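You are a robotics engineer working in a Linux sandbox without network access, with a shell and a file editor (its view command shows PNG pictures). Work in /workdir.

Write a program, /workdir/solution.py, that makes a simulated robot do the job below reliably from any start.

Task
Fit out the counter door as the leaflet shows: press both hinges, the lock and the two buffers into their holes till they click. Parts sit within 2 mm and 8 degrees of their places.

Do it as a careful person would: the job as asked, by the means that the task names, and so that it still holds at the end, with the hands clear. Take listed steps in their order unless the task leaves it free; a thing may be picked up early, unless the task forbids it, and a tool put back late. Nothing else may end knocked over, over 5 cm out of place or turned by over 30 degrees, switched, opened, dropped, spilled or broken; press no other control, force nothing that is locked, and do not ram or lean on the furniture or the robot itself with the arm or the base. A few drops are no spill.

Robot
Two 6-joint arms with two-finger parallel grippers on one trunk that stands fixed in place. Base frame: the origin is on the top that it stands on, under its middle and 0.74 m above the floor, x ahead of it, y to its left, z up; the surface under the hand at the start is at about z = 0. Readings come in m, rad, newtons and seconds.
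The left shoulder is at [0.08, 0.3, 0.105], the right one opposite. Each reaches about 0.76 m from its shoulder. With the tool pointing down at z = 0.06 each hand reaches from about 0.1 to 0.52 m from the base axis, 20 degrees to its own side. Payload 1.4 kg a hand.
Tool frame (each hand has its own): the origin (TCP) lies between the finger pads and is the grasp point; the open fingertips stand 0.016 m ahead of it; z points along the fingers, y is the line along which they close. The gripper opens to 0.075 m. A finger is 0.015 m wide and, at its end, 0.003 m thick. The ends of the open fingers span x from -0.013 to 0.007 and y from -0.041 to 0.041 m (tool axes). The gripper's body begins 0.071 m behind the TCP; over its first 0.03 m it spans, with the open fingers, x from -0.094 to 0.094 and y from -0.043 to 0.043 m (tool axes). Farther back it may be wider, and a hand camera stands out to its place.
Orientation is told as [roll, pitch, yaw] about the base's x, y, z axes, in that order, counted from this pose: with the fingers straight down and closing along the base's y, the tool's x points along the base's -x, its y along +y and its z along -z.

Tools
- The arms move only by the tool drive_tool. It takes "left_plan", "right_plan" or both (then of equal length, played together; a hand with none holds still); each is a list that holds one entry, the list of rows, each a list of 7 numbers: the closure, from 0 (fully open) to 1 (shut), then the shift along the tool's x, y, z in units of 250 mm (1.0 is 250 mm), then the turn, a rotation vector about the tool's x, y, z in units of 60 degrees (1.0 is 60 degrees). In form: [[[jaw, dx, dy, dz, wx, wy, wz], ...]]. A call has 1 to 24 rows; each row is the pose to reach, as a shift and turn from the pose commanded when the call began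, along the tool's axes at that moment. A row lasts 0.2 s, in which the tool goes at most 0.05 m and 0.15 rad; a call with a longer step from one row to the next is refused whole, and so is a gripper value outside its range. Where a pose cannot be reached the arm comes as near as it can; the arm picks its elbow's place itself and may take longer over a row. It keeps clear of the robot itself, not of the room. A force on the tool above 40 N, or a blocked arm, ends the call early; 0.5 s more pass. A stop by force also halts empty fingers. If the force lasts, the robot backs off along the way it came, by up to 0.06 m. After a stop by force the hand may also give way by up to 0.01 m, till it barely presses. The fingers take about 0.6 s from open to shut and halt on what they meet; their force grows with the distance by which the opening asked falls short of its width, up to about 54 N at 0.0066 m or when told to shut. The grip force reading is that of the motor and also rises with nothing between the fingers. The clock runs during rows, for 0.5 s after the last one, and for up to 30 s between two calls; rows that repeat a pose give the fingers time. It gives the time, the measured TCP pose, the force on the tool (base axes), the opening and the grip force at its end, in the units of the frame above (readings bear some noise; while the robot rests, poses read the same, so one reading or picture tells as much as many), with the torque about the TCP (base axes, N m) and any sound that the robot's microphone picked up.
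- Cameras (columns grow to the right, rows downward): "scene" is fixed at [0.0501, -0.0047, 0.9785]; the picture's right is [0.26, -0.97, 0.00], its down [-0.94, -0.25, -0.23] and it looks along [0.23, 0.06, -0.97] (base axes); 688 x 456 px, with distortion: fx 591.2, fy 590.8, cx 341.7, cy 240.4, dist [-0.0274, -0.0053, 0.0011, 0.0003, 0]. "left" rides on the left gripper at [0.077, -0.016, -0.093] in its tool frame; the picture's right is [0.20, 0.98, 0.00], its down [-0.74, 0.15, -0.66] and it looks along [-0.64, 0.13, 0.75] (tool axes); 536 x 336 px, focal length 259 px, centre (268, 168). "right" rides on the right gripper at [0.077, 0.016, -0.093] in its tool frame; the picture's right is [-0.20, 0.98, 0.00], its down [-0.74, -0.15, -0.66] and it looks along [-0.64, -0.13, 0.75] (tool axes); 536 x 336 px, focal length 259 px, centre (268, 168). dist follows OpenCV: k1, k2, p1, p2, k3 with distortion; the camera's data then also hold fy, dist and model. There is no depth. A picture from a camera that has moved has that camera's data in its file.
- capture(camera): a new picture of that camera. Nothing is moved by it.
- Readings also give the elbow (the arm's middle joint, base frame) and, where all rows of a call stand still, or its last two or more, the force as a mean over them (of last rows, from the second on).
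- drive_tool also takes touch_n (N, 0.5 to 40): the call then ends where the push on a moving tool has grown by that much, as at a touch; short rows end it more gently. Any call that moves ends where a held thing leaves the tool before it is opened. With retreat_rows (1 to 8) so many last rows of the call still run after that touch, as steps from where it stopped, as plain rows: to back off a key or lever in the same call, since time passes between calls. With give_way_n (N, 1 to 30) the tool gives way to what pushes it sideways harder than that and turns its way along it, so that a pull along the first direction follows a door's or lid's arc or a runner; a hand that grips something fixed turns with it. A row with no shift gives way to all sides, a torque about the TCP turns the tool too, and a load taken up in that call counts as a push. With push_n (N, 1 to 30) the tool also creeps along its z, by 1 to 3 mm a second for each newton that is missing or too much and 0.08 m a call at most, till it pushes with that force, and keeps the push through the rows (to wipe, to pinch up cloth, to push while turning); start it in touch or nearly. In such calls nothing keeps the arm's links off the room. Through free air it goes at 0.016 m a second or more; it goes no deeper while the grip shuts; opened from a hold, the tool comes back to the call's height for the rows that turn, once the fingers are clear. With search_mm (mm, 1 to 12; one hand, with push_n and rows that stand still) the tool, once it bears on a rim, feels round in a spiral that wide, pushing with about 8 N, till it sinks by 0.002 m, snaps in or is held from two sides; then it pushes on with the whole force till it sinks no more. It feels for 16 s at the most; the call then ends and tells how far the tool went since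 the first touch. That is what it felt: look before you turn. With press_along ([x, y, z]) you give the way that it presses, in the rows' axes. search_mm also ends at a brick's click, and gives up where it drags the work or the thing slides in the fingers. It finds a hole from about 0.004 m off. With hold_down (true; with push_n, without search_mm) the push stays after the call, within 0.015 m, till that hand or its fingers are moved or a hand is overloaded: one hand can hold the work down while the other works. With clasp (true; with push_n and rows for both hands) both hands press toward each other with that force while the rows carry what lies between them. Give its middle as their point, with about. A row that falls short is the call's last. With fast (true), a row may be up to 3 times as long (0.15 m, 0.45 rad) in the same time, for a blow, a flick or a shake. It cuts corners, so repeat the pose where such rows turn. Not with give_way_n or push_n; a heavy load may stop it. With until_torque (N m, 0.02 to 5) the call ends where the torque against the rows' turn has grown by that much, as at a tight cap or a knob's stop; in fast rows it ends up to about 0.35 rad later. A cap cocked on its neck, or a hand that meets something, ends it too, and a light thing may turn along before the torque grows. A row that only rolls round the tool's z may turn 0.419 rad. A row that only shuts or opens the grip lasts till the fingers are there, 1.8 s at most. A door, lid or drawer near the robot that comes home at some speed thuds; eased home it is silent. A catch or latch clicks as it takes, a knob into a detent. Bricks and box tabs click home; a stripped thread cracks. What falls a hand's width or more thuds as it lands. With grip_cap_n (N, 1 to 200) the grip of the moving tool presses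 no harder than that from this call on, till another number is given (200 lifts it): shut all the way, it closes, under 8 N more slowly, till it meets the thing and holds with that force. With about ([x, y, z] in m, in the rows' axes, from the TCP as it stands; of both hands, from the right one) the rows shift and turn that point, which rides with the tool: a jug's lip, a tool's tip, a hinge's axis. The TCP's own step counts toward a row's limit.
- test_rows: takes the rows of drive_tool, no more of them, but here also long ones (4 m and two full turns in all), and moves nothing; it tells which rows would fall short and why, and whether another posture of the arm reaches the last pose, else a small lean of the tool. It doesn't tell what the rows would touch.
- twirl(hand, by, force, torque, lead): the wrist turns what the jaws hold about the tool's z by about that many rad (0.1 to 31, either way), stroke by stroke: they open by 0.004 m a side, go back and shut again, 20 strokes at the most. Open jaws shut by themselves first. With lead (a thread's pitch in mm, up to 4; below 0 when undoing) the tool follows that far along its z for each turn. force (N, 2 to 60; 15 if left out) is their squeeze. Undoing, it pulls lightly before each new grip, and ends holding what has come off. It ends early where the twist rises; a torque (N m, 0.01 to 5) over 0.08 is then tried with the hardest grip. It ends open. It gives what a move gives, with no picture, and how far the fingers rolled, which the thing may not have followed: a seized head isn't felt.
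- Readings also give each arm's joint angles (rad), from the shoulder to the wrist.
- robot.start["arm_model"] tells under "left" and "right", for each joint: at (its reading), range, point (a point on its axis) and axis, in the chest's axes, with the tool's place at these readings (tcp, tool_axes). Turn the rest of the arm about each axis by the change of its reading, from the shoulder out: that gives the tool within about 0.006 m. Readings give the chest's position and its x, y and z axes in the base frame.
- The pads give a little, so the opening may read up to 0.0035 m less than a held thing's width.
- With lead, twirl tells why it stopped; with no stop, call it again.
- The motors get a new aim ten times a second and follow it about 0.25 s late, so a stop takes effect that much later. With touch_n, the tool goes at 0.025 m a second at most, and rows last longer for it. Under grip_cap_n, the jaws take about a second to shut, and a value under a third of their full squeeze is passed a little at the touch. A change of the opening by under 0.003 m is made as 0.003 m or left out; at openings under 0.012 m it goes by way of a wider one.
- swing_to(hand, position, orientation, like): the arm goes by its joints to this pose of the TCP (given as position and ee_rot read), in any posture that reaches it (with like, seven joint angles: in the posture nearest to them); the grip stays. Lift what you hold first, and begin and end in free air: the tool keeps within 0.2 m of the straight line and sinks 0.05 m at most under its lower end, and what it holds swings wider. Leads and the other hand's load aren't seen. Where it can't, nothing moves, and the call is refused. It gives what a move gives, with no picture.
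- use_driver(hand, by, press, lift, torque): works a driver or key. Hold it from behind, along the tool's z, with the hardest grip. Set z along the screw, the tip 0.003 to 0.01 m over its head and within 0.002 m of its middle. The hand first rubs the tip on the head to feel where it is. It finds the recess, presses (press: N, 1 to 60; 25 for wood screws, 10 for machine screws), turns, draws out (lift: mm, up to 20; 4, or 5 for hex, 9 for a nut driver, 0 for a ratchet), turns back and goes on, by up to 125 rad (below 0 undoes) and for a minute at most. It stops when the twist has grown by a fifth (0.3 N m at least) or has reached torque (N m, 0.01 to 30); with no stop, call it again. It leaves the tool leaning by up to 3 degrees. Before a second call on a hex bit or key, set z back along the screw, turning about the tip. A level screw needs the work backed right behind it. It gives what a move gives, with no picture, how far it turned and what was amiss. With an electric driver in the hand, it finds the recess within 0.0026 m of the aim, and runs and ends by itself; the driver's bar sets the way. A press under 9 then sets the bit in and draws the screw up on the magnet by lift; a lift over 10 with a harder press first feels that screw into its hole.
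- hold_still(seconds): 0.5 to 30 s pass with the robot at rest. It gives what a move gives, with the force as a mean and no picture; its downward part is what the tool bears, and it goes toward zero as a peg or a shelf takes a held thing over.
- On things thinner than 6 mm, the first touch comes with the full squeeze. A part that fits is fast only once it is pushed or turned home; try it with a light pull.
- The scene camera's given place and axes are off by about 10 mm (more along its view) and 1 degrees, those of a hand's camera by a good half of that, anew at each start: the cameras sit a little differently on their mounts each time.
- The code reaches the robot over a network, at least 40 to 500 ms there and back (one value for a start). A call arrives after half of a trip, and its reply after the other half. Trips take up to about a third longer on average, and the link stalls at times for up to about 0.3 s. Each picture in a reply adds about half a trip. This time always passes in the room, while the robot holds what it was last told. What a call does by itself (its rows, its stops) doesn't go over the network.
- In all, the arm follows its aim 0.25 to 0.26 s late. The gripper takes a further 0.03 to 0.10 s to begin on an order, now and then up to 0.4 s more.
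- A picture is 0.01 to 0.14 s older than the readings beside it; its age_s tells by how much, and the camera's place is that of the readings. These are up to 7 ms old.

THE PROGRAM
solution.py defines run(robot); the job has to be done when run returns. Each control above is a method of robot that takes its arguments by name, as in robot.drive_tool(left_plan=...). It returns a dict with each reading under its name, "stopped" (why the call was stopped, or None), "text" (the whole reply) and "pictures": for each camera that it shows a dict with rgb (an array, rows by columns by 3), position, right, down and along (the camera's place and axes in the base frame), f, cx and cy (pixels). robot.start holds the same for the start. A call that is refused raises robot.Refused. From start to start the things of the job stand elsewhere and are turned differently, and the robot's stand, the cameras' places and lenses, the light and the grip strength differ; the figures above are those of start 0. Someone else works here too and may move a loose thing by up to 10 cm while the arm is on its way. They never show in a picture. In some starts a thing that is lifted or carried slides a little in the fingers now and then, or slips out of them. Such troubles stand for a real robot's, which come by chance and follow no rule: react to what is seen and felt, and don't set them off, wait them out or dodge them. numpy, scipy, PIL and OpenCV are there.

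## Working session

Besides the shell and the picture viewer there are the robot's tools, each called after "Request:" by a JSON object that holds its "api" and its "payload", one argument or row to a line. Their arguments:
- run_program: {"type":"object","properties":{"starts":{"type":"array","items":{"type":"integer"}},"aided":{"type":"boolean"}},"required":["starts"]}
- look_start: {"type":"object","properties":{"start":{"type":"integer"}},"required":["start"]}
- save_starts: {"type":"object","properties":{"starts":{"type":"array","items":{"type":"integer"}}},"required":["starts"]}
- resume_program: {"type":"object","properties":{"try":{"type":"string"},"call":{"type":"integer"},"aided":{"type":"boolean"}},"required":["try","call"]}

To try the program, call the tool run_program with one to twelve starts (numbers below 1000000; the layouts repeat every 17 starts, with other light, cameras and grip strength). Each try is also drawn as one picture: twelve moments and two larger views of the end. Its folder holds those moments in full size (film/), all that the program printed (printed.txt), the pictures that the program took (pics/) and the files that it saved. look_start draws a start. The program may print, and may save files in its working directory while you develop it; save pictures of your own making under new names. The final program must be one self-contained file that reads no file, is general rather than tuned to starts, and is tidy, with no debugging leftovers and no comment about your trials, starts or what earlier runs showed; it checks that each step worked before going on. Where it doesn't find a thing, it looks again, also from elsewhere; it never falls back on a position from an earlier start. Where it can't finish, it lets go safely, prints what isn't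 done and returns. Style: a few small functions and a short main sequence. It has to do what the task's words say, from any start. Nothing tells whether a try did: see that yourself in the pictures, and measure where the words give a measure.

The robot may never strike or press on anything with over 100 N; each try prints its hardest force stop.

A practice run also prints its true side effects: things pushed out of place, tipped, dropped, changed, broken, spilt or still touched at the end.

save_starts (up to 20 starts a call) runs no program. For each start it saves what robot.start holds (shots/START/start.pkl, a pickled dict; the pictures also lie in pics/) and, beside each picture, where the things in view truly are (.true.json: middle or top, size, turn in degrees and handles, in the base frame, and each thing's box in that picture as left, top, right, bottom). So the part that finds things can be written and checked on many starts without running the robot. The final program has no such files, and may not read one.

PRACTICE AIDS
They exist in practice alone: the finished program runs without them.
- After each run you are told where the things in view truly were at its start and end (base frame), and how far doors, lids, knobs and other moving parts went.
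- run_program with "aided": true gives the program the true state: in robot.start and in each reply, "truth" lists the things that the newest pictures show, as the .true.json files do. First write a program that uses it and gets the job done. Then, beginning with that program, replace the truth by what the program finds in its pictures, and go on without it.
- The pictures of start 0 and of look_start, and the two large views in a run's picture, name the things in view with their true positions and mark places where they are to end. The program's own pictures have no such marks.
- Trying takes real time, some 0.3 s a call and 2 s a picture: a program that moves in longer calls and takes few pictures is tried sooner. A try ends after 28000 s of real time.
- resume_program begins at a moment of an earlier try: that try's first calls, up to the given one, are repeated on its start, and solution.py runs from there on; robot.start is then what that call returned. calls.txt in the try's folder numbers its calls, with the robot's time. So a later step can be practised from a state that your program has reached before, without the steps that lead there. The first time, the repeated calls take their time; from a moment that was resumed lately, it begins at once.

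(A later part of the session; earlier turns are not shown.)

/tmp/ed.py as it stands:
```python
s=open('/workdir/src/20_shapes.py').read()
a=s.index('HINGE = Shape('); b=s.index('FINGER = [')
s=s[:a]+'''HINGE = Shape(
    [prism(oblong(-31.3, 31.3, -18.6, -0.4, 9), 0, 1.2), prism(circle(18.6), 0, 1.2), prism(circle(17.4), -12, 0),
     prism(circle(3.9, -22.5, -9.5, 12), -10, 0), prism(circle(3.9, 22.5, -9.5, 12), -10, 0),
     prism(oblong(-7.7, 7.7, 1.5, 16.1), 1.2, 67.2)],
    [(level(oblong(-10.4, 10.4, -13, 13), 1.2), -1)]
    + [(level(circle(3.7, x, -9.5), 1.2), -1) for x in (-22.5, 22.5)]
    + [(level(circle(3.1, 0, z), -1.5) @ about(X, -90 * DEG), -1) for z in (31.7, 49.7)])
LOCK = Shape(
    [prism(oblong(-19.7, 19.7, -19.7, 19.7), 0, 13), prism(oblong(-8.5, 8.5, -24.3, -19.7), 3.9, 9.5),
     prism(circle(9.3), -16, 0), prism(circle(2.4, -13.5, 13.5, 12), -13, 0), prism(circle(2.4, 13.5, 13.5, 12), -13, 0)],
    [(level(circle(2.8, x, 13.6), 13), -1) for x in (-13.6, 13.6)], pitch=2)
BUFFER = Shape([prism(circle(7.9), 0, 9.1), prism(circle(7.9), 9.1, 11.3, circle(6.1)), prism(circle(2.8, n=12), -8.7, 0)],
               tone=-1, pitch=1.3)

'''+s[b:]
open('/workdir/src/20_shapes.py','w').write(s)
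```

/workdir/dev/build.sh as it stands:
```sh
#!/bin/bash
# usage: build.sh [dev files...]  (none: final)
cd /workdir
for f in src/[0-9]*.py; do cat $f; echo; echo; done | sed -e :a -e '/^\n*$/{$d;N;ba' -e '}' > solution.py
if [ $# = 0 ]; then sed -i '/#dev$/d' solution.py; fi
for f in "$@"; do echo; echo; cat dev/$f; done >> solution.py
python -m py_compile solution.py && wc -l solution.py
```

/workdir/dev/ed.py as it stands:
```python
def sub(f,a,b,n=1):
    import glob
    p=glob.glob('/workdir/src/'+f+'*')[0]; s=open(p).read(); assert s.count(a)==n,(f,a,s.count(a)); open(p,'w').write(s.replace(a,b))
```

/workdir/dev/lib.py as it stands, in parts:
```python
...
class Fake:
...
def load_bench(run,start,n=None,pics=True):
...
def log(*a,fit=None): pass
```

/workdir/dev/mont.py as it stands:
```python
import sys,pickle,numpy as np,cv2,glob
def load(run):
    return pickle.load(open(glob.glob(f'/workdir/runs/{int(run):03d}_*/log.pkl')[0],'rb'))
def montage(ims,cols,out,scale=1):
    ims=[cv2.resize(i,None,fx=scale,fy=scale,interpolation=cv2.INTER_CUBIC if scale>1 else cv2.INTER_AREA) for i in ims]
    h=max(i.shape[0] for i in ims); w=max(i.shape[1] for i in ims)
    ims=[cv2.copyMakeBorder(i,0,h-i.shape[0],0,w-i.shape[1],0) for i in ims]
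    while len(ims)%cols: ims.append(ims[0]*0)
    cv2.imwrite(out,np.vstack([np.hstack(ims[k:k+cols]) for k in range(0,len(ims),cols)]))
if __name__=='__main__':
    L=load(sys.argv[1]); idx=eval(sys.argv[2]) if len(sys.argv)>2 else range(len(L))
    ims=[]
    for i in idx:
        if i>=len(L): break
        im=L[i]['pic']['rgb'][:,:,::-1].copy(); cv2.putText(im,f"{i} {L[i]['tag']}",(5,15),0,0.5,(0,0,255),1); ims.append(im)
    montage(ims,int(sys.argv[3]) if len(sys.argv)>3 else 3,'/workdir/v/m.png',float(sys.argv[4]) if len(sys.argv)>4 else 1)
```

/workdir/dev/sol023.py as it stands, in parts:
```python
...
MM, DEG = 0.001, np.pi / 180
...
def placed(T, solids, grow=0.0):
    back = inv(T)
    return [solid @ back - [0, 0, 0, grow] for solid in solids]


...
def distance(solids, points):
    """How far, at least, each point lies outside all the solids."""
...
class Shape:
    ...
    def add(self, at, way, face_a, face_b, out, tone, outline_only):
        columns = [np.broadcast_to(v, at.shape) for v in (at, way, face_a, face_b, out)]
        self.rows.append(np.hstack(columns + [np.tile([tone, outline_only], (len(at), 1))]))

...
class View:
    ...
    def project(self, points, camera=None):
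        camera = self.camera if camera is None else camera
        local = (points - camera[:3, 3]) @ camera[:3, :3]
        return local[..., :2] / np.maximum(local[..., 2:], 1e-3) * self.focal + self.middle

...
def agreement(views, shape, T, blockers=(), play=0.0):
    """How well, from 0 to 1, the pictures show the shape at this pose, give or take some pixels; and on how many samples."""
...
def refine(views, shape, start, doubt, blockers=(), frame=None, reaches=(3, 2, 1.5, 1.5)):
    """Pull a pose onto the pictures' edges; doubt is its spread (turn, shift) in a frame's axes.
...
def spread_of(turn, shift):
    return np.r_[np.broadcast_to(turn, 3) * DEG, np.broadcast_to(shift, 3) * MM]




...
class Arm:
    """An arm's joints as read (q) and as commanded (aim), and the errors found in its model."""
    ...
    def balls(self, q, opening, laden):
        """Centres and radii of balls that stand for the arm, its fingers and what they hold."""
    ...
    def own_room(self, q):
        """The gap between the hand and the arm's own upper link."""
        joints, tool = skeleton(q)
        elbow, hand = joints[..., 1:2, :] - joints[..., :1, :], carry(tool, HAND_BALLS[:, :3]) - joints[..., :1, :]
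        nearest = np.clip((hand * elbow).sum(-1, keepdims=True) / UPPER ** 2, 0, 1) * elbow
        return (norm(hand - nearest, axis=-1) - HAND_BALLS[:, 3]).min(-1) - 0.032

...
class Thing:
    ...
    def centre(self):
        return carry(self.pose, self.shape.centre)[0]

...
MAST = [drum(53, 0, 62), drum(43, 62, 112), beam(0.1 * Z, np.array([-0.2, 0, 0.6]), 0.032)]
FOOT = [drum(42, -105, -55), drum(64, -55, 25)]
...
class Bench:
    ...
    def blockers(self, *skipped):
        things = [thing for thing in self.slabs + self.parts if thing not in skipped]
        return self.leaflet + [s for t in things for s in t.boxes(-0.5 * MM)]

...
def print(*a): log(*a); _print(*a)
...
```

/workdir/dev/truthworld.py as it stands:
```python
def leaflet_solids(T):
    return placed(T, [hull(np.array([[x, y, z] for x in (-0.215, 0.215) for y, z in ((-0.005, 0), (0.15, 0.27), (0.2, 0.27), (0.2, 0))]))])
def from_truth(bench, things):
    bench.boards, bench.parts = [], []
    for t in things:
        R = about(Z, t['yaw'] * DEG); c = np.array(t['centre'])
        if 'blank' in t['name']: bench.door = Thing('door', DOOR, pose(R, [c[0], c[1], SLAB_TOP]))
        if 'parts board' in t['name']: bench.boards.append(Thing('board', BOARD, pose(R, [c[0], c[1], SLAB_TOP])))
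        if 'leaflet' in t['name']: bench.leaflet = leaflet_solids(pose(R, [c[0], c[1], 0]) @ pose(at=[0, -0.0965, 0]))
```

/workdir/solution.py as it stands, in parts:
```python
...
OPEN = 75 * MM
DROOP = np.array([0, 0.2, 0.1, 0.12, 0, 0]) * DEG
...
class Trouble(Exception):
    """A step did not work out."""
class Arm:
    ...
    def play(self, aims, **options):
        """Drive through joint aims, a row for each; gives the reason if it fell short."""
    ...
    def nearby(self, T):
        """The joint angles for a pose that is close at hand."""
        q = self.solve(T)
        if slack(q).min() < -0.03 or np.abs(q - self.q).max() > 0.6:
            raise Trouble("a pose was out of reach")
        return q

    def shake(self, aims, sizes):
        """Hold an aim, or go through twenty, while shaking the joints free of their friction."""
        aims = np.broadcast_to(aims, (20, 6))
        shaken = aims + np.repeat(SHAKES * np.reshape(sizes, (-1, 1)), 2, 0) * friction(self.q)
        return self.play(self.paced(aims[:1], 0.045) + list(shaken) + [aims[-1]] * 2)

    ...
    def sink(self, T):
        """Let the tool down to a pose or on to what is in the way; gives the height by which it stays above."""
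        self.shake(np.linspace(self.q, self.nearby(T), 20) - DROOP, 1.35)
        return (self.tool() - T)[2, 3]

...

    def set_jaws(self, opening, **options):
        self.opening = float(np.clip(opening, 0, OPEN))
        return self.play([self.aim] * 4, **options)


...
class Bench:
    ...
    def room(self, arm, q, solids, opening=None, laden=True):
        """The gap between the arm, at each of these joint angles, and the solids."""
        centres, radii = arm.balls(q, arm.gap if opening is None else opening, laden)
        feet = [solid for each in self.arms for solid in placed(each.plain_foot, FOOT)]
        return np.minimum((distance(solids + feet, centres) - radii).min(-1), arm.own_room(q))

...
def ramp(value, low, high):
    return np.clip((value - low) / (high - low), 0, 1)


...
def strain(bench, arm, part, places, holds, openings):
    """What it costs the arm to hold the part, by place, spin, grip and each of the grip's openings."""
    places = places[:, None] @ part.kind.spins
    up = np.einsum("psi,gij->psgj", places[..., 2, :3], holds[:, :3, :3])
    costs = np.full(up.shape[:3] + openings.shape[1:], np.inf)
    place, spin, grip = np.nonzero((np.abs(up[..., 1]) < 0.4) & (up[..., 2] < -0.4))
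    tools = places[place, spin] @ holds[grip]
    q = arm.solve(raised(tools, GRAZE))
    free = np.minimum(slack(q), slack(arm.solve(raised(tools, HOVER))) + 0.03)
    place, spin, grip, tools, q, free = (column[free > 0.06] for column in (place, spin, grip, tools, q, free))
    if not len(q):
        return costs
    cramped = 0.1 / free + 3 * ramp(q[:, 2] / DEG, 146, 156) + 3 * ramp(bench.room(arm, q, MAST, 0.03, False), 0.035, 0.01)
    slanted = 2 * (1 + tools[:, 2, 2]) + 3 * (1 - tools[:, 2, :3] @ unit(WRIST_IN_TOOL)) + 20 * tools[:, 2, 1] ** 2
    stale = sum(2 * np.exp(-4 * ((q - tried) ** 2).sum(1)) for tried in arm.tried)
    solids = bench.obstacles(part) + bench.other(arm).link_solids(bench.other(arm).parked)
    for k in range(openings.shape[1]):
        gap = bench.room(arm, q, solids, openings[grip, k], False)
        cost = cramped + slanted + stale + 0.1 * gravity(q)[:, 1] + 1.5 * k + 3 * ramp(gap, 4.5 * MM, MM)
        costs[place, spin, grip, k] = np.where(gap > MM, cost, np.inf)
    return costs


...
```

```bash
cd /workdir/dev; cat > t55.py <<'E'
from lib import *
rows=pickle.load(open('/tmp/rows.pkl','rb'))
L=pickle.load(open('/workdir/runs/023_start62/log.pkl','rb')); fake=Fake(); fake.start=L['start']; arms={h:Arm(fake,h) for h in('left','right')}
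out=[]
for h,a in arms.items():
    R=[r for r in rows if r[2]==h and np.isfinite(r[3]).all()]; q=np.array([r[3] for r in R])
    c,rad=a.balls(q,0.02,False)
    feet=[s for e in arms.values() for s in placed(e.plain_foot,FOOT)]
    gm=distance(MAST,c)-rad; gf=distance(feet,c)-rad; go=a.own_room(q)
    for k,r in enumerate(R): out.append((r[0],r[1],h,r[4],gm[k].min(),gm[k].argmin(),c[k,gm[k].argmin()],gf[k].min(),gf[k].argmin(),go[k],q[k]))
seen=set()
def show(o): print(o[0],o[1],o[2],o[3],'mast %.0f ball %d'%(o[4]/MM,o[5]),(o[6]/MM).round(),'foot %.0f ball %d'%(o[7]/MM,o[8]),'own %.0f'%(o[9]/MM),(o[10]/DEG).round())
for o in out:
    if o[3] and (o[0],o[1]//30) not in seen: seen.add((o[0],o[1]//30)); show(o)
for key,name in((4,'mast'),(7,'foot'),(9,'own')):
    print('--- free, by',name); n=0; seen=set()
    for o in sorted(out,key=lambda o:o[key]):
        if not o[3] and (o[0],o[1]//40) not in seen:
            seen.add((o[0],o[1]//40)); show(o); n+=1
            if n>11: break
E
python t55.py
```

```text
019_start19 207 left True mast 66 ball 11 [ 75. 116.  87.] foot 32 ball 12 own 48 [-94. -26. 153.  51. -37.  77.]
019_start27 206 left True mast 27 ball 6 [ 36. 118. 127.] foot 65 ball 9 own 90 [-97.  -4. 149.  40. -43.  88.]
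019_start27 210 left True mast 27 ball 6 [ 35. 119. 126.] foot 64 ball 9 own 89 [-98.  -4. 149.  40. -43.  88.]
020_start49 469 left True mast 79 ball 21 [133. -89. 110.] foot -4 ball 56 own 197 [-80.  48.  54.  56.   9.  17.]
018_start2/ 726 right True mast 26 ball 6 [  39. -116.  116.] foot 63 ball 3 own 94 [ 97.  -1. 149.  38.  45. -81.]
018_start4/ 267 right True mast 88 ball 4 [  43. -172.  239.] foot -4 ball 15 own 13 [ 98. -28. 154.  67.  53. 106.]
018_start6/ 547 right True mast 99 ball 23 [  58. -158.   17.] foot 15 ball 6 own 39 [ 82. -32. 158.  48.  58.  82.]
018_start6/ 796 right True mast 98 ball 17 [ 142. -148.   82.] foot 15 ball 6 own 51 [ 76. -36. 161.  36.  57.  69.]
018_start6/ 820 right True mast 99 ball 17 [ 149. -149.   80.] foot 14 ball 5 own 52 [ 74. -36. 162.  32.  57.  65.]
020_start37 595 right True mast 2 ball 69 [ 44.  -2. 101.] foot 123 ball 3 own 190 [ 73.   4. 121.  44. -37. -77.]
020_start37 602 right True mast 3 ball 69 [ 44.  -3. 101.] foot 123 ball 3 own 188 [ 73.   3. 122.  44. -37. -77.]
020_start37 630 right True mast 3 ball 69 [ 44.  -4. 101.] foot 123 ball 3 own 188 [ 73.   4. 122.  45. -38. -79.]
020_start37 660 right True mast 2 ball 69 [ 43.  -4. 100.] foot 122 ball 3 own 188 [ 73.   4. 122.  44. -38. -78.]
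020_start37 690 right True mast -3 ball 69 [ 39.  -3. 101.] foot 123 ball 3 own 189 [ 74.   4. 122.  44. -37. -78.]
020_start38 419 right True mast 55 ball 6 [  99. -119.  200.] foot 19 ball 78 own 43 [ 78.  -7. 134.  80.   1. -62.]
020_start38 494 right True mast 68 ball 9 [ 104. -118.  111.] foot 15 ball 78 own 48 [ 65.  -4. 133.  83.  -6. -80.]
020_start38 510 right True mast 56 ball 6 [  94. -130.  199.] foot 17 ball 78 own 30 [ 79. -13. 138.  73.   3. -39.]
020_start38 837 right True mast 56 ball 6 [ 97. -98. 210.] foot 30 ball 37 own 30 [ 80.  -4. 128.  82.  20.  45.]
020_start38 947 right True mast 53 ball 8 [ 102. -121.  169.] foot 23 ball 78 own 52 [ 77.  -1. 131.  84.  -0. -68.]
020_start42 459 right True mast 213 ball 0 [  46. -295.  367.] foot -1 ball 23 own 16 [-20.  -8. 136.  53.  -2.  -8.]
020_start42 480 right True mast 212 ball 0 [  39. -292.  366.] foot -2 ball 23 own 17 [-20. -10. 135.  54.  -2.  -7.]
023_start62 320 right True mast 21 ball 9 [ 59. -71.  61.] foot 79 ball 11 own 96 [ 99.  -4. 144.  47.  43. -80.]
--- free, by mast
020_start37 715 right False mast -3 ball 69 [ 39.  -4. 100.] foot 124 ball 3 own 187 [ 74.   3. 122.  45. -36. -77.]
020_start37 679 right False mast 1 ball 69 [ 43.  -5. 101.] foot 122 ball 3 own 187 [ 73.   4. 122.  45. -38. -79.]
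022_start63 466 right False mast 3 ball 27 [ 30. -32. 119.] foot 54 ball 23 own 73 [ 81. -21. 146.  32. -23. -48.]
020_start37 629 right False mast 3 ball 69 [ 44.  -4. 101.] foot 123 ball 3 own 188 [ 73.   4. 122.  45. -38. -79.]
019_start31 196 right False mast 3 ball 23 [70. -1. 62.] foot 108 ball 3 own 199 [ 80.  -3. 134.   3.  39.  39.]
019_start31 200 right False mast 4 ball 23 [71. -0. 34.] foot 88 ball 3 own 206 [ 80.   1. 137.  -4.  39.  38.]
018_start2/ 742 left False mast 8 ball 21 [ 76. -15.  70.] foot 106 ball 3 own 234 [-78.   5. 126.  -5. -11. -18.]
022_start54 323 right False mast 10 ball 78 [62. 16. 36.] foot 130 ball 1 own 147 [ 63.  29. 103.  68. -35.  51.]
020_start37 881 left False mast 12 ball 56 [ 53. -10. 113.] foot 114 ball 3 own 147 [-73.  -0. 129.  31.  32.  49.]
019_start23 207 left False mast 12 ball 11 [79. 62. 64.] foot 85 ball 3 own 108 [-93.  -7. 146.  37. -45.  93.]
020_start37 861 left False mast 12 ball 56 [ 54.  -7. 112.] foot 113 ball 3 own 145 [-72.  -1. 130.  30.  32.  49.]
022_start54 319 right False mast 13 ball 78 [64. 16. 40.] foot 133 ball 1 own 147 [ 63.  29. 102.  69. -34.  51.]
--- free, by foot
020_start49 467 left False mast 80 ball 21 [133. -91. 113.] foot -6 ball 56 own 189 [-80.  49.  50.  58.   9.  17.]
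018_start4/ 263 right False mast 97 ball 4 [  44. -175.  251.] foot -5 ball 15 own 10 [ 97. -30. 152.  70.  51. 105.]
020_start42 463 right False mast 213 ball 0 [  45. -295.  367.] foot -2 ball 23 own 16 [-20.  -8. 136.  54.  -2.  -8.]
020_start34 419 left False mast 71 ball 0 [ 98.  59. 245.] foot -2 ball 11 own 214 [-81.  57.  40.  71. -10. 112.]
020_start42 484 right False mast 212 ball 0 [  39. -292.  366.] foot -1 ball 23 own 17 [-20. -10. 136.  53.  -2.  -7.]
023_start56 285 right False mast 160 ball 17 [ 219. -206.  117.] foot -1 ball 21 own 18 [ 18. -10. 135.  55.   1.  11.]
019_start21 267 right False mast 151 ball 23 [ 183. -199.  176.] foot -0 ball 12 own 19 [-16. -12. 154.  61. -34.  55.]
020_start38 916 left False mast 81 ball 0 [107.  64. 250.] foot -0 ball 97 own 204 [-79.  55.  37.  77.  24. 103.]
019_start21 215 right False mast 150 ball 23 [ 182. -198.  179.] foot 0 ball 12 own 18 [-16. -13. 154.  62. -33.  55.]
019_start21 309 right False mast 154 ball 23 [ 184. -202.  179.] foot 1 ball 15 own 18 [-17. -13. 153.  62. -32.  54.]
019_start19 203 left False mast 92 ball 21 [ 76. 140.  61.] foot 2 ball 17 own 16 [ -68.  -31.  150.   69.  -44. -105.]
019_start19 198 left False mast 91 ball 21 [ 75. 140.  28.] foot 3 ball 17 own 23 [ -68.  -27.  156.   59.  -44. -105.]
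--- free, by own
018_start4/ 263 right False mast 97 ball 4 [  44. -175.  251.] foot -5 ball 15 own 10 [ 97. -30. 152.  70.  51. 105.]
019_start21 203 right False mast 153 ball 78 [ 166. -185.   50.] foot 2 ball 12 own 15 [-15. -17. 151.  67. -33.  56.]
020_start42 463 right False mast 213 ball 0 [  45. -295.  367.] foot -2 ball 23 own 16 [-20.  -8. 136.  54.  -2.  -8.]
019_start19 203 left False mast 92 ball 21 [ 76. 140.  61.] foot 2 ball 17 own 16 [ -68.  -31.  150.   69.  -44. -105.]
019_start21 316 right False mast 155 ball 78 [ 167. -187.   67.] foot 3 ball 12 own 17 [-16. -19. 148.  72. -33.  55.]
020_start42 484 right False mast 212 ball 0 [  39. -292.  366.] foot -1 ball 23 own 17 [-20. -10. 136.  53.  -2.  -7.]
019_start21 268 right False mast 152 ball 23 [ 183. -198.  182.] foot 1 ball 12 own 17 [-16. -14. 153.  63. -33.  56.]
019_start19 196 left False mast 89 ball 21 [ 74. 138.  57.] foot 4 ball 17 own 17 [ -69.  -31.  150.   68.  -44. -105.]
023_start56 285 right False mast 160 ball 17 [ 219. -206.  117.] foot -1 ball 21 own 18 [ 18. -10. 135.  55.   1.  11.]
018_start4/ 804 left False mast 126 ball 12 [121. 176. 238.] foot 35 ball 41 own 20 [-51. -35. 122.  83.  -3.   4.]
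020_start38 784 right False mast 79 ball 14 [ 136. -116.  108.] foot 39 ball 78 own 20 [ 60.  12. 122.  83.   6.  -3.]
020_start34 131 right False mast 141 ball 14 [ 175. -164.  177.] foot 37 ball 23 own 20 [ 49. -28. 132.  63.  21. -11.]
```

```bash
cd /workdir/dev; cat >> t55.py <<'E'
print('--- yaw big')
seen=set()
for h,a in arms.items():
    R=[r for r in rows if r[2]==h and np.isfinite(r[3]).all() and -a.side*r[3][0]>88*DEG]
    for r in sorted(R,key=lambda r:-abs(r[3][0])):
        c,rad=a.balls(r[3][None],0.02,False); c=c[0]
        if (r[0],r[1]//6,r[4]) in seen or c[6,2]>.2: continue
        seen.add((r[0],r[1]//6,r[4]))
        print(r[0],r[1],h,r[4],(r[3]/DEG).round(),'w1',(c[4]/MM).round(),'w2',(c[6]/MM).round(),'hand',(c[8]/MM).round(),'mast %.0f'%((distance(MAST,c)-rad).min()/MM))
E
python t55.py | sed -n '/yaw big/,$p' | head -70
```

```text
--- yaw big
018_start4/ 587 left False [-117.  -24.  149.   61.  -51.  112.] w1 [ -7. 169. 252.] w2 [ -3. 177. 179.] hand [ 19. 168. 159.] mast 54
023_start71 335 left False [-115.   -2.  144.   67.  -52.   52.] w1 [-29. 111. 210.] w2 [-14. 144. 146.] hand [ 13. 142. 130.] mast 37
020_start45 404 left False [-112.  -10.  138.   80.  -57.   62.] w1 [-18. 109. 258.] w2 [ -4. 142. 193.] hand [ 23. 140. 179.] mast 35
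019_start27 210 left True [-98.  -4. 149.  40. -43.  88.] w1 [ 34. 111. 199.] w2 [ 35. 119. 126.] hand [ 56. 118. 103.] mast 27
019_start27 213 left False [-98.  -5. 149.  41. -43.  88.] w1 [ 34. 112. 202.] w2 [ 35. 119. 128.] hand [ 57. 119. 106.] mast 28
019_start27 216 left True [-98.  -4. 149.  39. -43.  88.] w1 [ 35. 112. 199.] w2 [ 36. 118. 126.] hand [ 57. 118. 103.] mast 27
019_start27 203 left False [-98.  -5. 149.  41. -43.  88.] w1 [ 35. 111. 203.] w2 [ 36. 118. 129.] hand [ 57. 118. 107.] mast 27
019_start27 205 left False [-98.  -4. 149.  41. -43.  88.] w1 [ 35. 111. 201.] w2 [ 36. 118. 128.] hand [ 57. 118. 105.] mast 27
019_start27 238 left False [-98.  -6. 149.  41. -43.  89.] w1 [ 35. 115. 203.] w2 [ 36. 121. 130.] hand [ 57. 121. 107.] mast 30
019_start27 218 left False [-98.  -5. 148.  42. -43.  88.] w1 [ 35. 110. 204.] w2 [ 36. 118. 131.] hand [ 57. 117. 108.] mast 27
019_start27 229 left False [-98.  -6. 149.  42. -43.  88.] w1 [ 35. 114. 206.] w2 [ 36. 121. 132.] hand [ 58. 120. 110.] mast 30
019_start27 206 left True [-97.  -4. 149.  40. -43.  88.] w1 [ 35. 111. 201.] w2 [ 36. 118. 127.] hand [ 57. 117. 105.] mast 27
019_start27 224 left False [-97.  -6. 148.  42. -43.  88.] w1 [ 35. 112. 207.] w2 [ 36. 120. 133.] hand [ 58. 119. 110.] mast 29
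019_start27 247 left False [-97.  -6. 150.  40. -43.  89.] w1 [ 36. 116. 203.] w2 [ 37. 122. 130.] hand [ 58. 121. 107.] mast 31
019_start27 243 left False [-97.  -6. 149.  40. -43.  89.] w1 [ 36. 115. 203.] w2 [ 37. 121. 129.] hand [ 58. 120. 107.] mast 30
019_start27 271 left False [-97.  -4. 150.  38. -44.  89.] w1 [ 36. 115. 197.] w2 [ 37. 121. 123.] hand [ 58. 120. 101.] mast 30
019_start27 266 left False [-97.  -6. 149.  41. -43.  89.] w1 [ 37. 115. 206.] w2 [ 37. 122. 132.] hand [ 59. 121. 109.] mast 31
019_start27 280 left False [-97.  -5. 149.  40. -43.  89.] w1 [ 37. 114. 202.] w2 [ 37. 120. 128.] hand [ 58. 119. 106.] mast 30
019_start27 259 left False [-97.  -6. 149.  40. -43.  89.] w1 [ 37. 114. 203.] w2 [ 38. 121. 129.] hand [ 59. 120. 106.] mast 30
019_start27 282 left False [-97.  -6. 149.  41. -43.  89.] w1 [ 37. 115. 206.] w2 [ 38. 121. 132.] hand [ 59. 120. 109.] mast 30
019_start27 256 left False [-97.  -6. 149.  41. -43.  89.] w1 [ 37. 115. 206.] w2 [ 38. 121. 133.] hand [ 59. 120. 110.] mast 31
019_start27 301 left False [-97.  -6. 150.  39. -43.  90.] w1 [ 38. 118. 202.] w2 [ 38. 123. 128.] hand [ 59. 122. 106.] mast 32
019_start27 312 left False [-97.  -5. 151.  37. -44.  90.] w1 [ 38. 119. 197.] w2 [ 39. 123. 123.] hand [ 60. 122. 101.] mast 33
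019_start27 297 left False [-97.  -7. 149.  41. -43.  89.] w1 [ 38. 115. 208.] w2 [ 39. 121. 134.] hand [ 60. 120. 111.] mast 31
019_start27 311 left False [-97.  -7. 150.  39. -43.  90.] w1 [ 38. 118. 203.] w2 [ 39. 123. 129.] hand [ 60. 122. 107.] mast 33
019_start27 292 left False [-97.  -7. 149.  41. -43.  90.] w1 [ 38. 115. 206.] w2 [ 39. 121. 133.] hand [ 60. 121. 110.] mast 31
019_start19 207 left True [-94. -26. 153.  51. -37.  77.] w1 [ 51. 164. 241.] w2 [ 51. 162. 167.] hand [ 70. 160. 143.] mast 66
019_start23 300 left False [-93.  -2. 148.  30. -46.  92.] w1 [ 48. 103. 199.] w2 [ 48.  99. 125.] hand [ 70.  96. 103.] mast 21
019_start23 307 left False [-93.  -4. 147.  33. -45.  92.] w1 [ 48. 103. 206.] w2 [ 48.  99. 132.] hand [ 70.  96. 110.] mast 24
019_start23 245 left False [-93.  -2. 148.  29. -47.  92.] w1 [ 48. 104. 197.] w2 [ 48.  98. 124.] hand [ 70.  96. 102.] mast 20
019_start23 312 left False [-93.  -3. 148.  31. -45.  93.] w1 [ 48. 104. 202.] w2 [ 48.  99. 128.] hand [ 70.  96. 106.] mast 24
019_start19 211 left False [-93. -26. 153.  51. -37.  77.] w1 [ 52. 164. 241.] w2 [ 52. 162. 167.] hand [ 70. 160. 143.] mast 66
019_start23 253 left False [-93.  -3. 148.  31. -46.  92.] w1 [ 48. 104. 200.] w2 [ 48.  99. 126.] hand [ 70.  97. 104.] mast 22
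019_start23 250 left False [-93.  -4. 147.  33. -45.  92.] w1 [ 49. 103. 206.] w2 [ 48.  99. 132.] hand [ 70.  97. 110.] mast 25
019_start23 299 left False [-93.  -4. 147.  33. -45.  92.] w1 [ 49. 104. 206.] w2 [ 49. 100. 132.] hand [ 70.  97. 110.] mast 25
019_start23 214 left False [-93.  -4. 147.  32. -45.  93.] w1 [ 49. 104. 205.] w2 [ 49. 100. 131.] hand [ 71.  97. 109.] mast 26
019_start23 225 left False [-93.  -3. 148.  30. -45.  92.] w1 [ 49. 104. 198.] w2 [ 49. 100. 124.] hand [ 71.  97. 102.] mast 20
019_start23 216 left False [-93.  -3. 148.  29. -47.  92.] w1 [ 49. 105. 198.] w2 [ 49. 100. 124.] hand [ 72.  97. 103.] mast 20
019_start23 258 left False [-93.  -3. 148.  29. -46.  93.] w1 [ 50. 106. 199.] w2 [ 49. 100. 125.] hand [ 72.  97. 104.] mast 21
019_start23 282 left False [-93.  -3. 148.  30. -46.  92.] w1 [ 50. 103. 199.] w2 [ 49.  98. 126.] hand [ 72.  95. 104.] mast 22
019_start23 270 left False [-93.  -4. 147.  33. -45.  92.] w1 [ 50. 104. 205.] w2 [ 49. 100. 131.] hand [ 71.  97. 109.] mast 26
019_start23 235 left False [-93.  -5. 147.  33. -45.  93.] w1 [ 50. 105. 208.] w2 [ 50. 100. 134.] hand [ 72.  98. 112.] mast 24
019_start23 265 left False [-93.  -5. 148.  32. -45.  93.] w1 [ 50. 107. 205.] w2 [ 50. 102. 131.] hand [ 72.  99. 110.] mast 26
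019_start23 279 left False [-93.  -4. 147.  32. -45.  93.] w1 [ 50. 103. 205.] w2 [ 50.  99. 131.] hand [ 72.  96. 110.] mast 25
019_start23 288 left False [-93.  -5. 147.  33. -45.  93.] w1 [ 50. 105. 208.] w2 [ 50. 101. 134.] hand [ 72.  98. 113.] mast 23
019_start23 209 left False [-93.  -5. 147.  33. -45.  92.] w1 [ 50. 104. 210.] w2 [ 50.  99. 136.] hand [ 72.  97. 114.] mast 22
019_start23 231 left False [-93.  -3. 148.  29. -46.  93.] w1 [ 51. 104. 199.] w2 [ 51.  98. 126.] hand [ 73.  95. 104.] mast 22
018_start2/ 414 left False [-89. -30. 158.  43. -59. -91.] w1 [ 62. 182. 230.] w2 [ 62. 171. 157.] hand [ 89. 169. 141.] mast 62
020_start39 257 right False [125.  -5. 141.  77.  45. -40.] w1 [ -60. -129.  230.] w2 [ -36. -162.  169.] hand [ -11. -160.  150.] mast 50
018_start4/ 874 right False [113. -26. 147.  67.  52. -74.] w1 [   2. -166.  263.] w2 [   7. -178.  190.] hand [  31. -171.  171.] mast 63
023_start62 330 right False [ 99. -10. 138.  58.  43. -79.] w1 [ 28. -99. 256.] w2 [  30. -108.  183.] hand [  51. -108.  160.] mast 22
023_start62 322 right True [ 99.  -4. 144.  47.  43. -79.] w1 [ 28. -97. 217.] w2 [  30. -107.  143.] hand [  51. -106.  121.] mast 21
023_start62 327 right True [ 99.  -4. 144.  46.  43. -79.] w1 [ 28. -98. 216.] w2 [  30. -107.  142.] hand [  51. -106.  120.] mast 20
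023_start62 329 right False [ 99.  -4. 144.  46.  43. -79.] w1 [ 28. -98. 216.] w2 [  30. -106.  142.] hand [  51. -106.  120.] mast 20
023_start62 318 right False [ 99.  -4. 144.  47.  43. -79.] w1 [ 29. -97. 218.] w2 [  30. -107.  145.] hand [  51. -106.  122.] mast 21
018_start4/ 267 right True [ 98. -28. 154.  67.  53. 106.] w1 [  43. -172.  239.] w2 [  45. -190.  168.] hand [  70. -191.  149.] mast 88
018_start4/ 270 right False [ 98. -28. 154.  67.  53. 106.] w1 [  43. -172.  239.] w2 [  45. -190.  168.] hand [  71. -191.  150.] mast 89
018_start4/ 263 right False [ 97. -30. 152.  70.  51. 105.] w1 [  44. -175.  251.] w2 [  46. -191.  178.] hand [  71. -193.  160.] mast 97
018_start4/ 264 right False [ 97. -30. 152.  71.  51. 105.] w1 [  44. -174.  252.] w2 [  46. -191.  180.] hand [  71. -192.  161.] mast 98
018_start2/ 726 right True [ 97.  -1. 149.  38.  45. -81.] w1 [  38. -107.  190.] w2 [  39. -116.  116.] hand [  61. -116.   94.] mast 26
018_start4/ 255 right False [ 96. -32. 149.  74.  51. 104.] w1 [  47. -175.  267.] w2 [  48. -190.  195.] hand [  73. -191.  176.] mast 97
018_start2/ 729 right False [ 95.  -1. 150.  38.  45. -81.] w1 [  42. -108.  188.] w2 [  43. -117.  115.] hand [  65. -118.   93.] mast 30
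018_start2/ 724 right False [ 92.  -3. 144.  43.  39. -84.] w1 [ 52. -94. 211.] w2 [  52. -101.  138.] hand [  72. -103.  114.] mast 20
018_start2/ 719 right False [ 92.  -5. 143.  47.  37. -85.] w1 [ 52. -96. 222.] w2 [  53. -104.  148.] hand [  72. -105.  124.] mast 22
018_start2/ 760 right False [ 91. -12. 147.  48.  36. -89.] w1 [  57. -119.  231.] w2 [  57. -124.  157.] hand [  76. -125.  132.] mast 44
018_start2/ 764 right False [ 91. -11. 148.  47.  36. -89.] w1 [  58. -119.  226.] w2 [  58. -124.  152.] hand [  76. -126.  127.] mast 43
```

```bash
cd /workdir/dev; python - <<'E'
from ed import *
sub('40','''        self.shake(np.linspace(self.q, self.nearby(T), 20) - DROOP, 1.35)
        return''','''        stopped = self.shake(np.linspace(self.q, self.nearby(T), 20) - DROOP, 1.35)
        if stopped:
            raise Trouble(stopped)
        return''')
sub('70','''    cramped = 0.1 / free + 3 * ramp(q[:, 2] / DEG, 146, 156) + 3 * ramp(bench.room(arm, q, MAST, 0.03, False), 0.035, 0.01)
''','''    folded = ramp(q[:, 2] / DEG, 146, 156) + ramp(np.abs(q[:, 0]) / DEG, 91, 96)
    cramped = 0.1 / free + 3 * folded + 3 * ramp(bench.room(arm, q, MAST, 0.03, False), 0.035, 0.01)
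''')
sub('40','''    def set_jaws(self, opening, **options):
        self.opening = float(np.clip(opening, 0, OPEN))
        return self.play([self.aim] * 4, **options)''','''    def set_jaws(self, opening):
        self.opening = float(np.clip(opening, 0, OPEN))
        self.play([self.aim] * 4)''')
E
grep -n "set_jaws" ../src/*
cat > unused.py <<'E'
import ast,re,collections
s=''.join(l for l in open('/workdir/solution.py'))
t=ast.parse(s); defs=set()
for n in ast.walk(t):
    if isinstance(n,(ast.FunctionDef,ast.ClassDef)): defs.add(n.name)
    if isinstance(n,ast.Name) and isinstance(n.ctx,ast.Store): defs.add(n.id)
    if isinstance(n,ast.Attribute) and isinstance(n.ctx,ast.Store): defs.add(n.attr)
    if isinstance(n,ast.alias): defs.add(n.asname or n.name)
    if isinstance(n,ast.arg): defs.add(n.arg)
loads=collections.Counter(n.id if isinstance(n,ast.Name) else n.attr for n in ast.walk(t) if isinstance(n,(ast.Name,ast.Attribute)) and isinstance(n.ctx,ast.Load))
print('never loaded',[d for d in defs if not loads[d]])
for f in ast.walk(t):
    if isinstance(f,ast.FunctionDef):
        st={n.id for n in ast.walk(f) if isinstance(n,ast.Name) and isinstance(n.ctx,ast.Store)}|{a.arg for a in f.args.args}
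        ld={n.id for n in ast.walk(f) if isinstance(n,ast.Name) and isinstance(n.ctx,ast.Load)}
        if st-ld-{'_','self'}: print(f.name,st-ld-{'_','self'})
        if f.end_lineno-f.lineno>28: print('long',f.name,f.end_lineno-f.lineno)
import builtins
print('undefined',{n.id for n in ast.walk(t) if isinstance(n,ast.Name)}-defs-set(dir(builtins))-{h.name for h in ast.walk(t) if isinstance(h,ast.ExceptHandler)})
print('long lines',[(i+1,len(l)) for i,l in enumerate(s.split('\n')) if len(l)>125])
E
./build.sh; python unused.py
```

```text
../src/40_arm.py:255:    def set_jaws(self, opening):
../src/80_handle.py:89:    arm.set_jaws(opening)
../src/80_handle.py:98:    arm.set_jaws(0)
../src/80_handle.py:112:    arm.set_jaws(arm.width + 0.01)
../src/80_handle.py:213:    arm.set_jaws(opening)
../src/90_main.py:65:            arm.set_jaws(max(arm.opening, 0.03))
1814 solution.py
never loaded ['_']
long route 37
undefined set()
long lines [(387, 130)]
```

```bash
cd /workdir/dev; sed -n 60,100p lib.py; cat t32.py; grep -h "home?" ../runs/02[23]*/log.txt | awk '{print substr($4,13,5)}' | sort -n | head -12 | tr '\n' ' '; echo; grep -h "inspect" ../runs/023*/log.txt | sed 's/\[ *[-0-9. ]*\]//' | awk '{print $4,$7}' | sort | awk '{a[$1]=a[$1]" "$2} END{for(k in a) print k,a[k]}'
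```

```text
        if line: cv2.polylines(im,[P.astype('i4')],False,c)
    cv2.putText(im,title+' y %.2f..%.2f'%(lo[1],hi[1]),(3,12),0,.42,0); cv2.putText(im,'x %.2f..%.2f'%(lo[0],hi[0]),(3,size[1]-4),0,.42,0); cv2.rectangle(im,(0,0),(size[0]-1,size[1]-1),0)
    return im
def load_bench(run,start,n=None,pics=True):
    D=f'/workdir/runs/{int(run):03d}_start{start}'; L=pickle.load(open(D+'/log.pkl','rb'))
    ns=sorted(int(f.split('bench')[-1][:-4]) for f in glob.glob(D+'/bench*.pkl')); n=ns[0] if n is None else max([ns[0]]+[k for k in ns if k<=n])
    d=pickle.load(open(f'{D}/bench{n}.pkl','rb'))
    r=Fake(); r.start=L['start']; b=Bench(r); b.door=Thing('door',DOOR,d['door']); b.boards=[Thing('board',BOARD,T) for T in d['boards']]; b.leaflet=d['leaflet']; b.headroom=0.; b.L=L
    for a,e in zip(b.arms,d['arms']): a.__dict__.update(e)
    for e in d['views'] if pics else ():
        v=View.__new__(View); v.__dict__.update(e,arm=b.arms[e['arm']=='right'],rgb=cv2.imdecode(list(L['calls'][e['n']][2]['pictures'].values())[0]['rgb'],1)); b.views.append(v)
    b.parts=[mkpart(*p) for p in d['parts']]
    return b
def view_at(b,n):
    C=b.L['calls']
    while C[n][0]!='capture': n-=1
    arm=b.arms[C[n][1]['camera']=='right']; k=n
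    while 'left_position' not in C[k][2]: k-=1
    arm.read(C[k][2]); arm.aim=arm.q; p=list(C[n][2]['pictures'].values())[0]; p=dict(p,rgb=cv2.imdecode(p['rgb'],1))
    b.robot.capture=lambda camera:{'pictures':{camera:p}}
    v=b.snap(arm); v.n=n; return v
def mkpart(name,T,home=False,spot=None):
    p=Part([k for k in KINDS if k.name==name][0]); p.pose,p.home,p.spot=T,home,spot; return p
def log(*a,fit=None): pass
from lib import *
def truth_bench(st):
    tr=[]
    for s in (st,st+17):
        for f in glob.glob(f'/workdir/shots/{s}/pics/*.true.json'):
            t=json.load(open(f)); t=t if isinstance(t,list) else t['things']
            for x in t:
                if not any(x['name']==y['name'] and norm(np.subtract(x['centre'],y['centre']))<.02 for y in tr): tr.append(x)
    r=Fake(); r.start=pickle.load(open(f'/workdir/shots/{st}/start.pkl','rb')); b=Bench(r); from_truth(b,tr); b.headroom=0
    for t in tr:
        for key,kind in zip(('concealed','brass','buffer'),KINDS):
            if key in t['name']:
                tilt=t['tilt']*(t['tilt']>10); tilt=-tilt if key=='concealed' and tilt<95 else tilt
                R=about(Z,t['yaw']*DEG)@about(X,tilt*DEG); T=pose(R,np.array(t['centre'])-R@kind.shape.centre)
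                if tilt or t['foot_top_z'][0]<.0005: T=raised(T,-carry(T,kind.shape.corners)[:,2].min())
                b.parts.append(mkpart(kind.name,T))
    return b
tl=lambda T:np.arccos(np.clip(-T[2,2],-1,1))/DEG*np.sign(T[2,0])
if __name__=='__main__':
  print([len(k.grips.hold) for k in KINDS])
  for st in map(int,sys.argv[1:]):
    b=truth_bench(st)
    for kind in KINDS:
        for p in b.kin(kind):
            out=[]; t=time.time()
            for s in kind.spots:
                P=Plan(b,p,s)
                if np.isfinite(P.cost):
                    arm,hold,o=P.first_grip(); out.append('%.1f %s %.0f/%.0f o%.0f'%(P.cost,arm.hand[0],tl(p.pose@hold),tl(hold),o/MM))
                else: out.append('INF %s %s'%(np.isfinite(P.picks).any(),np.isfinite(P.onward).any()))
            print(st,p.name,p.centre[:2],'t%.0f'%(np.arccos(p.pose[2,2])/DEG),' | '.join(out),'%.0fs'%(time.time()-t))
        b.parts=[p for p in b.parts if p.kind is not kind]+[mkpart(kind.name,b.door.pose@s) for s in kind.spots]
0.374 0.432 0.479 0.480 0.495 0.499 0.509 0.524 0.534 0.535 0.536 0.537 
lock  0.54 0.56 0.64 0.65 0.66 0.69 0.7 0.73 0.78
buffer  0.01 0.13 0.5 0.65 0.7 0.76 0.76 0.78 0.78 0.79 0.81 0.81 0.81 0.82 0.83 0.83 0.84 0.85 0.85 0.85 0.86 0.86 0.86 0.86 0.86 0.87 0.87 0.87 0.87 0.87 0.87 0.88 0.88 0.88 0.9 0.9 0.9 0.92
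hinge  0.48 0.58 0.59 0.61 0.64 0.65 0.67 0.68 0.69 0.7 0.73 0.73 0.73 0.74 0.74 0.75 0.76 0.77 0.8 0.8 0.8 0.85
```

```bash
cd /workdir/dev; grep -E "inspect (buffer|hinge).*\] tilt [0-9]+ 0.(5|48) " -B2 -A4 ../runs/023*/log.txt | cut -c9-190; cat > t56.py <<'E'
from lib import *
for st in (80,66,60,71,62,64,56,58):
    L=pickle.load(open(f'/workdir/runs/023_start{st}/log.pkl','rb')); out=[]
    for N in L['notes']:
        if 'home?' not in N['text']: continue
        b=load_bench(23,st,N['call'],False); allb=load_bench(23,st,10**6,True); V={v.n:v for v in allb.views}
        ns=[m[0] for m in N['marks']]
        if not all(n in V for n in ns): continue
        views=[V[n] for n in ns]
        c=[m[2] for m in N['marks']][0]
        p=min([p for p in b.parts if p.home],key=lambda p:norm(views[0].project(p.centre[None])[0]-c))
        bl=b.blockers(p)
        out.append('%s %.2f %.2f'%(p.name,agreement(views,p.shape,p.pose,bl,2.5)[0],refine(views,p.shape,p.pose,spread_of(1,2),bl,reaches=(5,3,2,1.5)).score))
    print(st,out,flush=True)
E
(timeout 500 python t56.py > /tmp/a.txt 2>&1 & timeout 560 python t32.py 2 3 4 5 6 10 11 12 13 16 > /tmp/b.txt 2>&1; wait); cat /tmp/a.txt /tmp/b.txt
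```

```text
023_start66/log.txt-126 t362    stage 0.36 [ 424.8 -357.    10.2] tilt 106
023_start66/log.txt-126 t362    stage 0.48 [ 420.4 -357.    18. ] tilt 91
023_start66/log.txt:126 t362   inspect hinge [ 0.42  -0.357  0.018] tilt 91 0.48 [  0.4   0.5   0.4 177.5 207.3 178.3]
023_start66/log.txt-126 t362   peak lock [ 0.224 -0.332  0.01 ] 0.55
023_start66/log.txt-135 t410    stage 0.69 [ 226.7 -325.2   14.4] tilt 4
023_start66/log.txt-135 t410   inspect lock [ 0.227 -0.325  0.014] tilt 4 0.69 [  0.6   0.6   0.6 138.4 150.5 139. ]
023_start66/log.txt-135 t410   peak buffer [0.208 0.18  0.01 ] 0.68

023_start71/log.txt-551 t1640    stage 0.50 [285.1 323.9  10.3] tilt 179
023_start71/log.txt-551 t1640    stage 0.50 [285.1 323.9  10.3] tilt 179
023_start71/log.txt:551 t1640   inspect buffer [0.285 0.324 0.01 ] tilt 179 0.5 [ 0.4  0.5  0.6 62.  65.9 64.8]
023_start71/log.txt-564 t1676   peak buffer [0.284 0.324 0.01 ] 0.62
023_start71/log.txt-573 t1694    stage 0.81 [285.5 327.2   8.2] tilt 89
023_start71/log.txt-573 t1694   inspect buffer [0.286 0.327 0.008] tilt 89 0.81 [ 0.6  0.7  0.8 64.3 52.6 54.7]
023_start71/log.txt-573 t1694 plan buffer
80 ['hinge 0.54 0.73', 'hinge 0.64 0.79', 'lock 0.62 0.76', 'buffer 0.84 0.89']
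66 ['hinge 0.68 0.83', 'hinge 0.50 0.61', 'lock 0.55 0.62', 'buffer 0.80 0.85']
60 ['hinge 0.51 0.68', 'hinge 0.56 0.70', 'lock 0.54 0.69', 'buffer 0.74 0.86']
71 ['hinge 0.54 0.70', 'hinge 0.62 0.70', 'lock 0.70 0.83', 'buffer 0.88 0.90']
62 ['hinge 0.65 0.78', 'hinge 0.68 0.73', 'lock 0.60 0.67', 'buffer 0.88 0.93']
64 ['hinge 0.43 0.53', 'hinge 0.37 0.55', 'lock 0.48 0.56', 'buffer 0.66 0.82']
56 ['hinge 0.57 0.66', 'hinge 0.62 0.71', 'lock 0.50 0.76', 'buffer 0.75 0.92']
58 ['hinge 0.63 0.83', 'hinge 0.60 0.68', 'lock 0.63 0.75', 'buffer 0.85 0.91']
[183, 114, 24]
2 hinge [0.39 0.27] t0 2.6 l -15/-15 o32 | 3.5 l -30/-30 o32 0s
2 hinge [ 0.33 -0.24] t0 3.5 r -30/-30 o32 | 2.5 r -15/-15 o32 0s
2 lock [ 0.32 -0.31] t0 3.2 r 0/0 o53 0s
2 buffer [ 0.39 -0.19] t90 20.6 r 0/-90 o30 | 21.1 r 0/-90 o30 4s
2 buffer [0.29 0.39] t90 17.8 l 0/90 o30 | 18.2 l 0/90 o30 4s
3 hinge [0.38 0.25] t0 2.0 l -15/-15 o32 | 2.7 l -15/-15 o32 0s
3 hinge [ 0.36 -0.26] t0 3.1 r -15/-15 o32 | 3.3 r -15/-15 o32 0s
3 lock [ 0.27 -0.23] t0 2.3 r -15/-15 o53 0s
3 buffer [0.27 0.32] t180 32.0 l -12/168 o31 | 31.2 l -11/169 o30 20s
3 buffer [ 0.33 -0.33] t90 21.8 r -13/-94 o36 | 21.0 r -6/86 o36 5s
4 hinge [0.38 0.23] t0 2.5 l -15/-15 o32 | 2.9 l -15/-15 o32 0s
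4 hinge [ 0.38 -0.36] t0 2.4 r -15/-15 o32 | 3.2 r -15/-15 o32 0s
4 lock [ 0.31 -0.31] t0 2.4 r -15/-15 o53 0s
4 buffer [0.26 0.32] t90 18.8 l 0/-90 o30 | 19.5 l 0/-90 o30 2s
4 buffer [ 0.21 -0.27] t90 22.9 r 15/-75 o30 | 23.6 r 15/-75 o30 2s
5 hinge [0.4  0.21] t0 10.4 l -15/-15 o32 | 4.8 l 0/0 o32 1s
5 hinge [ 0.36 -0.3 ] t0 2.4 r -15/-15 o32 | 1.6 r -15/-15 o32 0s
5 lock [ 0.22 -0.24] t0 6.6 r 0/0 o53 0s
5 buffer [0.23 0.3 ] t90 23.2 l 30/120 o30 | 22.4 l 30/120 o30 2s
5 buffer [ 0.19 -0.31] t90 22.0 r 30/-60 o30 | 21.2 r 30/-60 o30 2s
6 hinge [0.37 0.21] t0 2.9 l -15/-15 o32 | 3.9 l -30/-30 o32 0s
6 hinge [ 0.39 -0.31] t0 3.3 r -15/-15 o32 | 2.5 r -15/-15 o32 0s
6 lock [ 0.3  -0.29] t0 2.5 r -15/-15 o53 0s
6 buffer [0.3 0.3] t90 18.3 l 0/90 o30 | 18.3 l 0/90 o30 2s
6 buffer [ 0.42 -0.38] t90 25.0 r 15/105 o22 | 25.1 r 15/105 o22 2s
10 hinge [0.37 0.22] t0 2.6 l -15/-15 o32 | 3.6 l -30/-30 o32 0s
10 hinge [ 0.36 -0.32] t0 3.0 r -15/-15 o32 | 2.2 r -15/-15 o32 0s
10 lock [ 0.27 -0.29] t0 2.6 r 0/0 o53 0s
10 buffer [0.33 0.33] t90 18.6 l 0/-90 o30 | 18.4 l 0/-90 o30 2s
10 buffer [ 0.42 -0.35] t90 21.2 r 1/-91 o35 | 20.6 r -17/-91 o35 4s
11 hinge [0.22 0.29] t0 3.2 l 0/0 o32 | 6.1 l -15/-15 o32 0s
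11 hinge [ 0.36 -0.2 ] t0 3.7 r -30/-30 o32 | 2.7 r -15/-15 o32 0s
11 lock [ 0.27 -0.18] t0 3.2 r 0/0 o53 0s
11 buffer [0.21 0.36] t90 23.8 l -15/-105 o30 | 23.3 l -15/-105 o30 2s
11 buffer [ 0.41 -0.28] t90 21.0 r 1/-89 o35 | 20.7 r -12/87 o36 5s
12 hinge [0.64 0.27] t106 26.6 l -31/96 o60 | 29.8 l -36/72 o32 5s
12 hinge [ 0.22 -0.19] t91 15.9 r -31/60 o32 | 15.7 r -31/60 o32 2s
12 lock [ 0.14 -0.08] t0 2.9 l -15/-15 o53 0s
12 buffer [0.56 0.34] t180 33.3 l -15/165 o30 | 32.2 l -15/165 o30 10s
12 buffer [ 0.06 -0.08] t180 36.3 r -27/153 o20 | 35.9 r -29/151 o20 14s
13 hinge [0.36 0.32] t0 3.0 l -15/-15 o32 | 2.6 l -15/-15 o32 0s
13 hinge [ 0.37 -0.24] t0 2.8 r -15/-15 o32 | 2.1 r -15/-15 o32 0s
13 lock [ 0.28 -0.21] t0 10.7 r -15/-15 o53 1s
13 buffer [0.22 0.36] t90 27.1 l -18/-96 o26 | 24.9 l 5/-87 o27 4s
13 buffer [ 0.27 -0.26] t0 17.4 l -39/-39 o30 | 5.1 r 0/0 o30 1s
16 hinge [0.35 0.24] t0 3.9 l -30/-30 o32 | 3.0 l -15/-15 o32 0s
16 hinge [ 0.36 -0.26] t0 2.4 r -15/-15 o32 | 1.7 r -15/-15 o32 0s
16 lock [ 0.27 -0.23] t0 3.4 r -15/-15 o53 0s
16 buffer [0.27 0.36] t90 18.9 l 0/90 o30 | 18.1 l 0/90 o30 2s
16 buffer [ 0.36 -0.33] t90 22.6 r -5/-91 o36 | 20.8 r -10/-93 o36 5s
```

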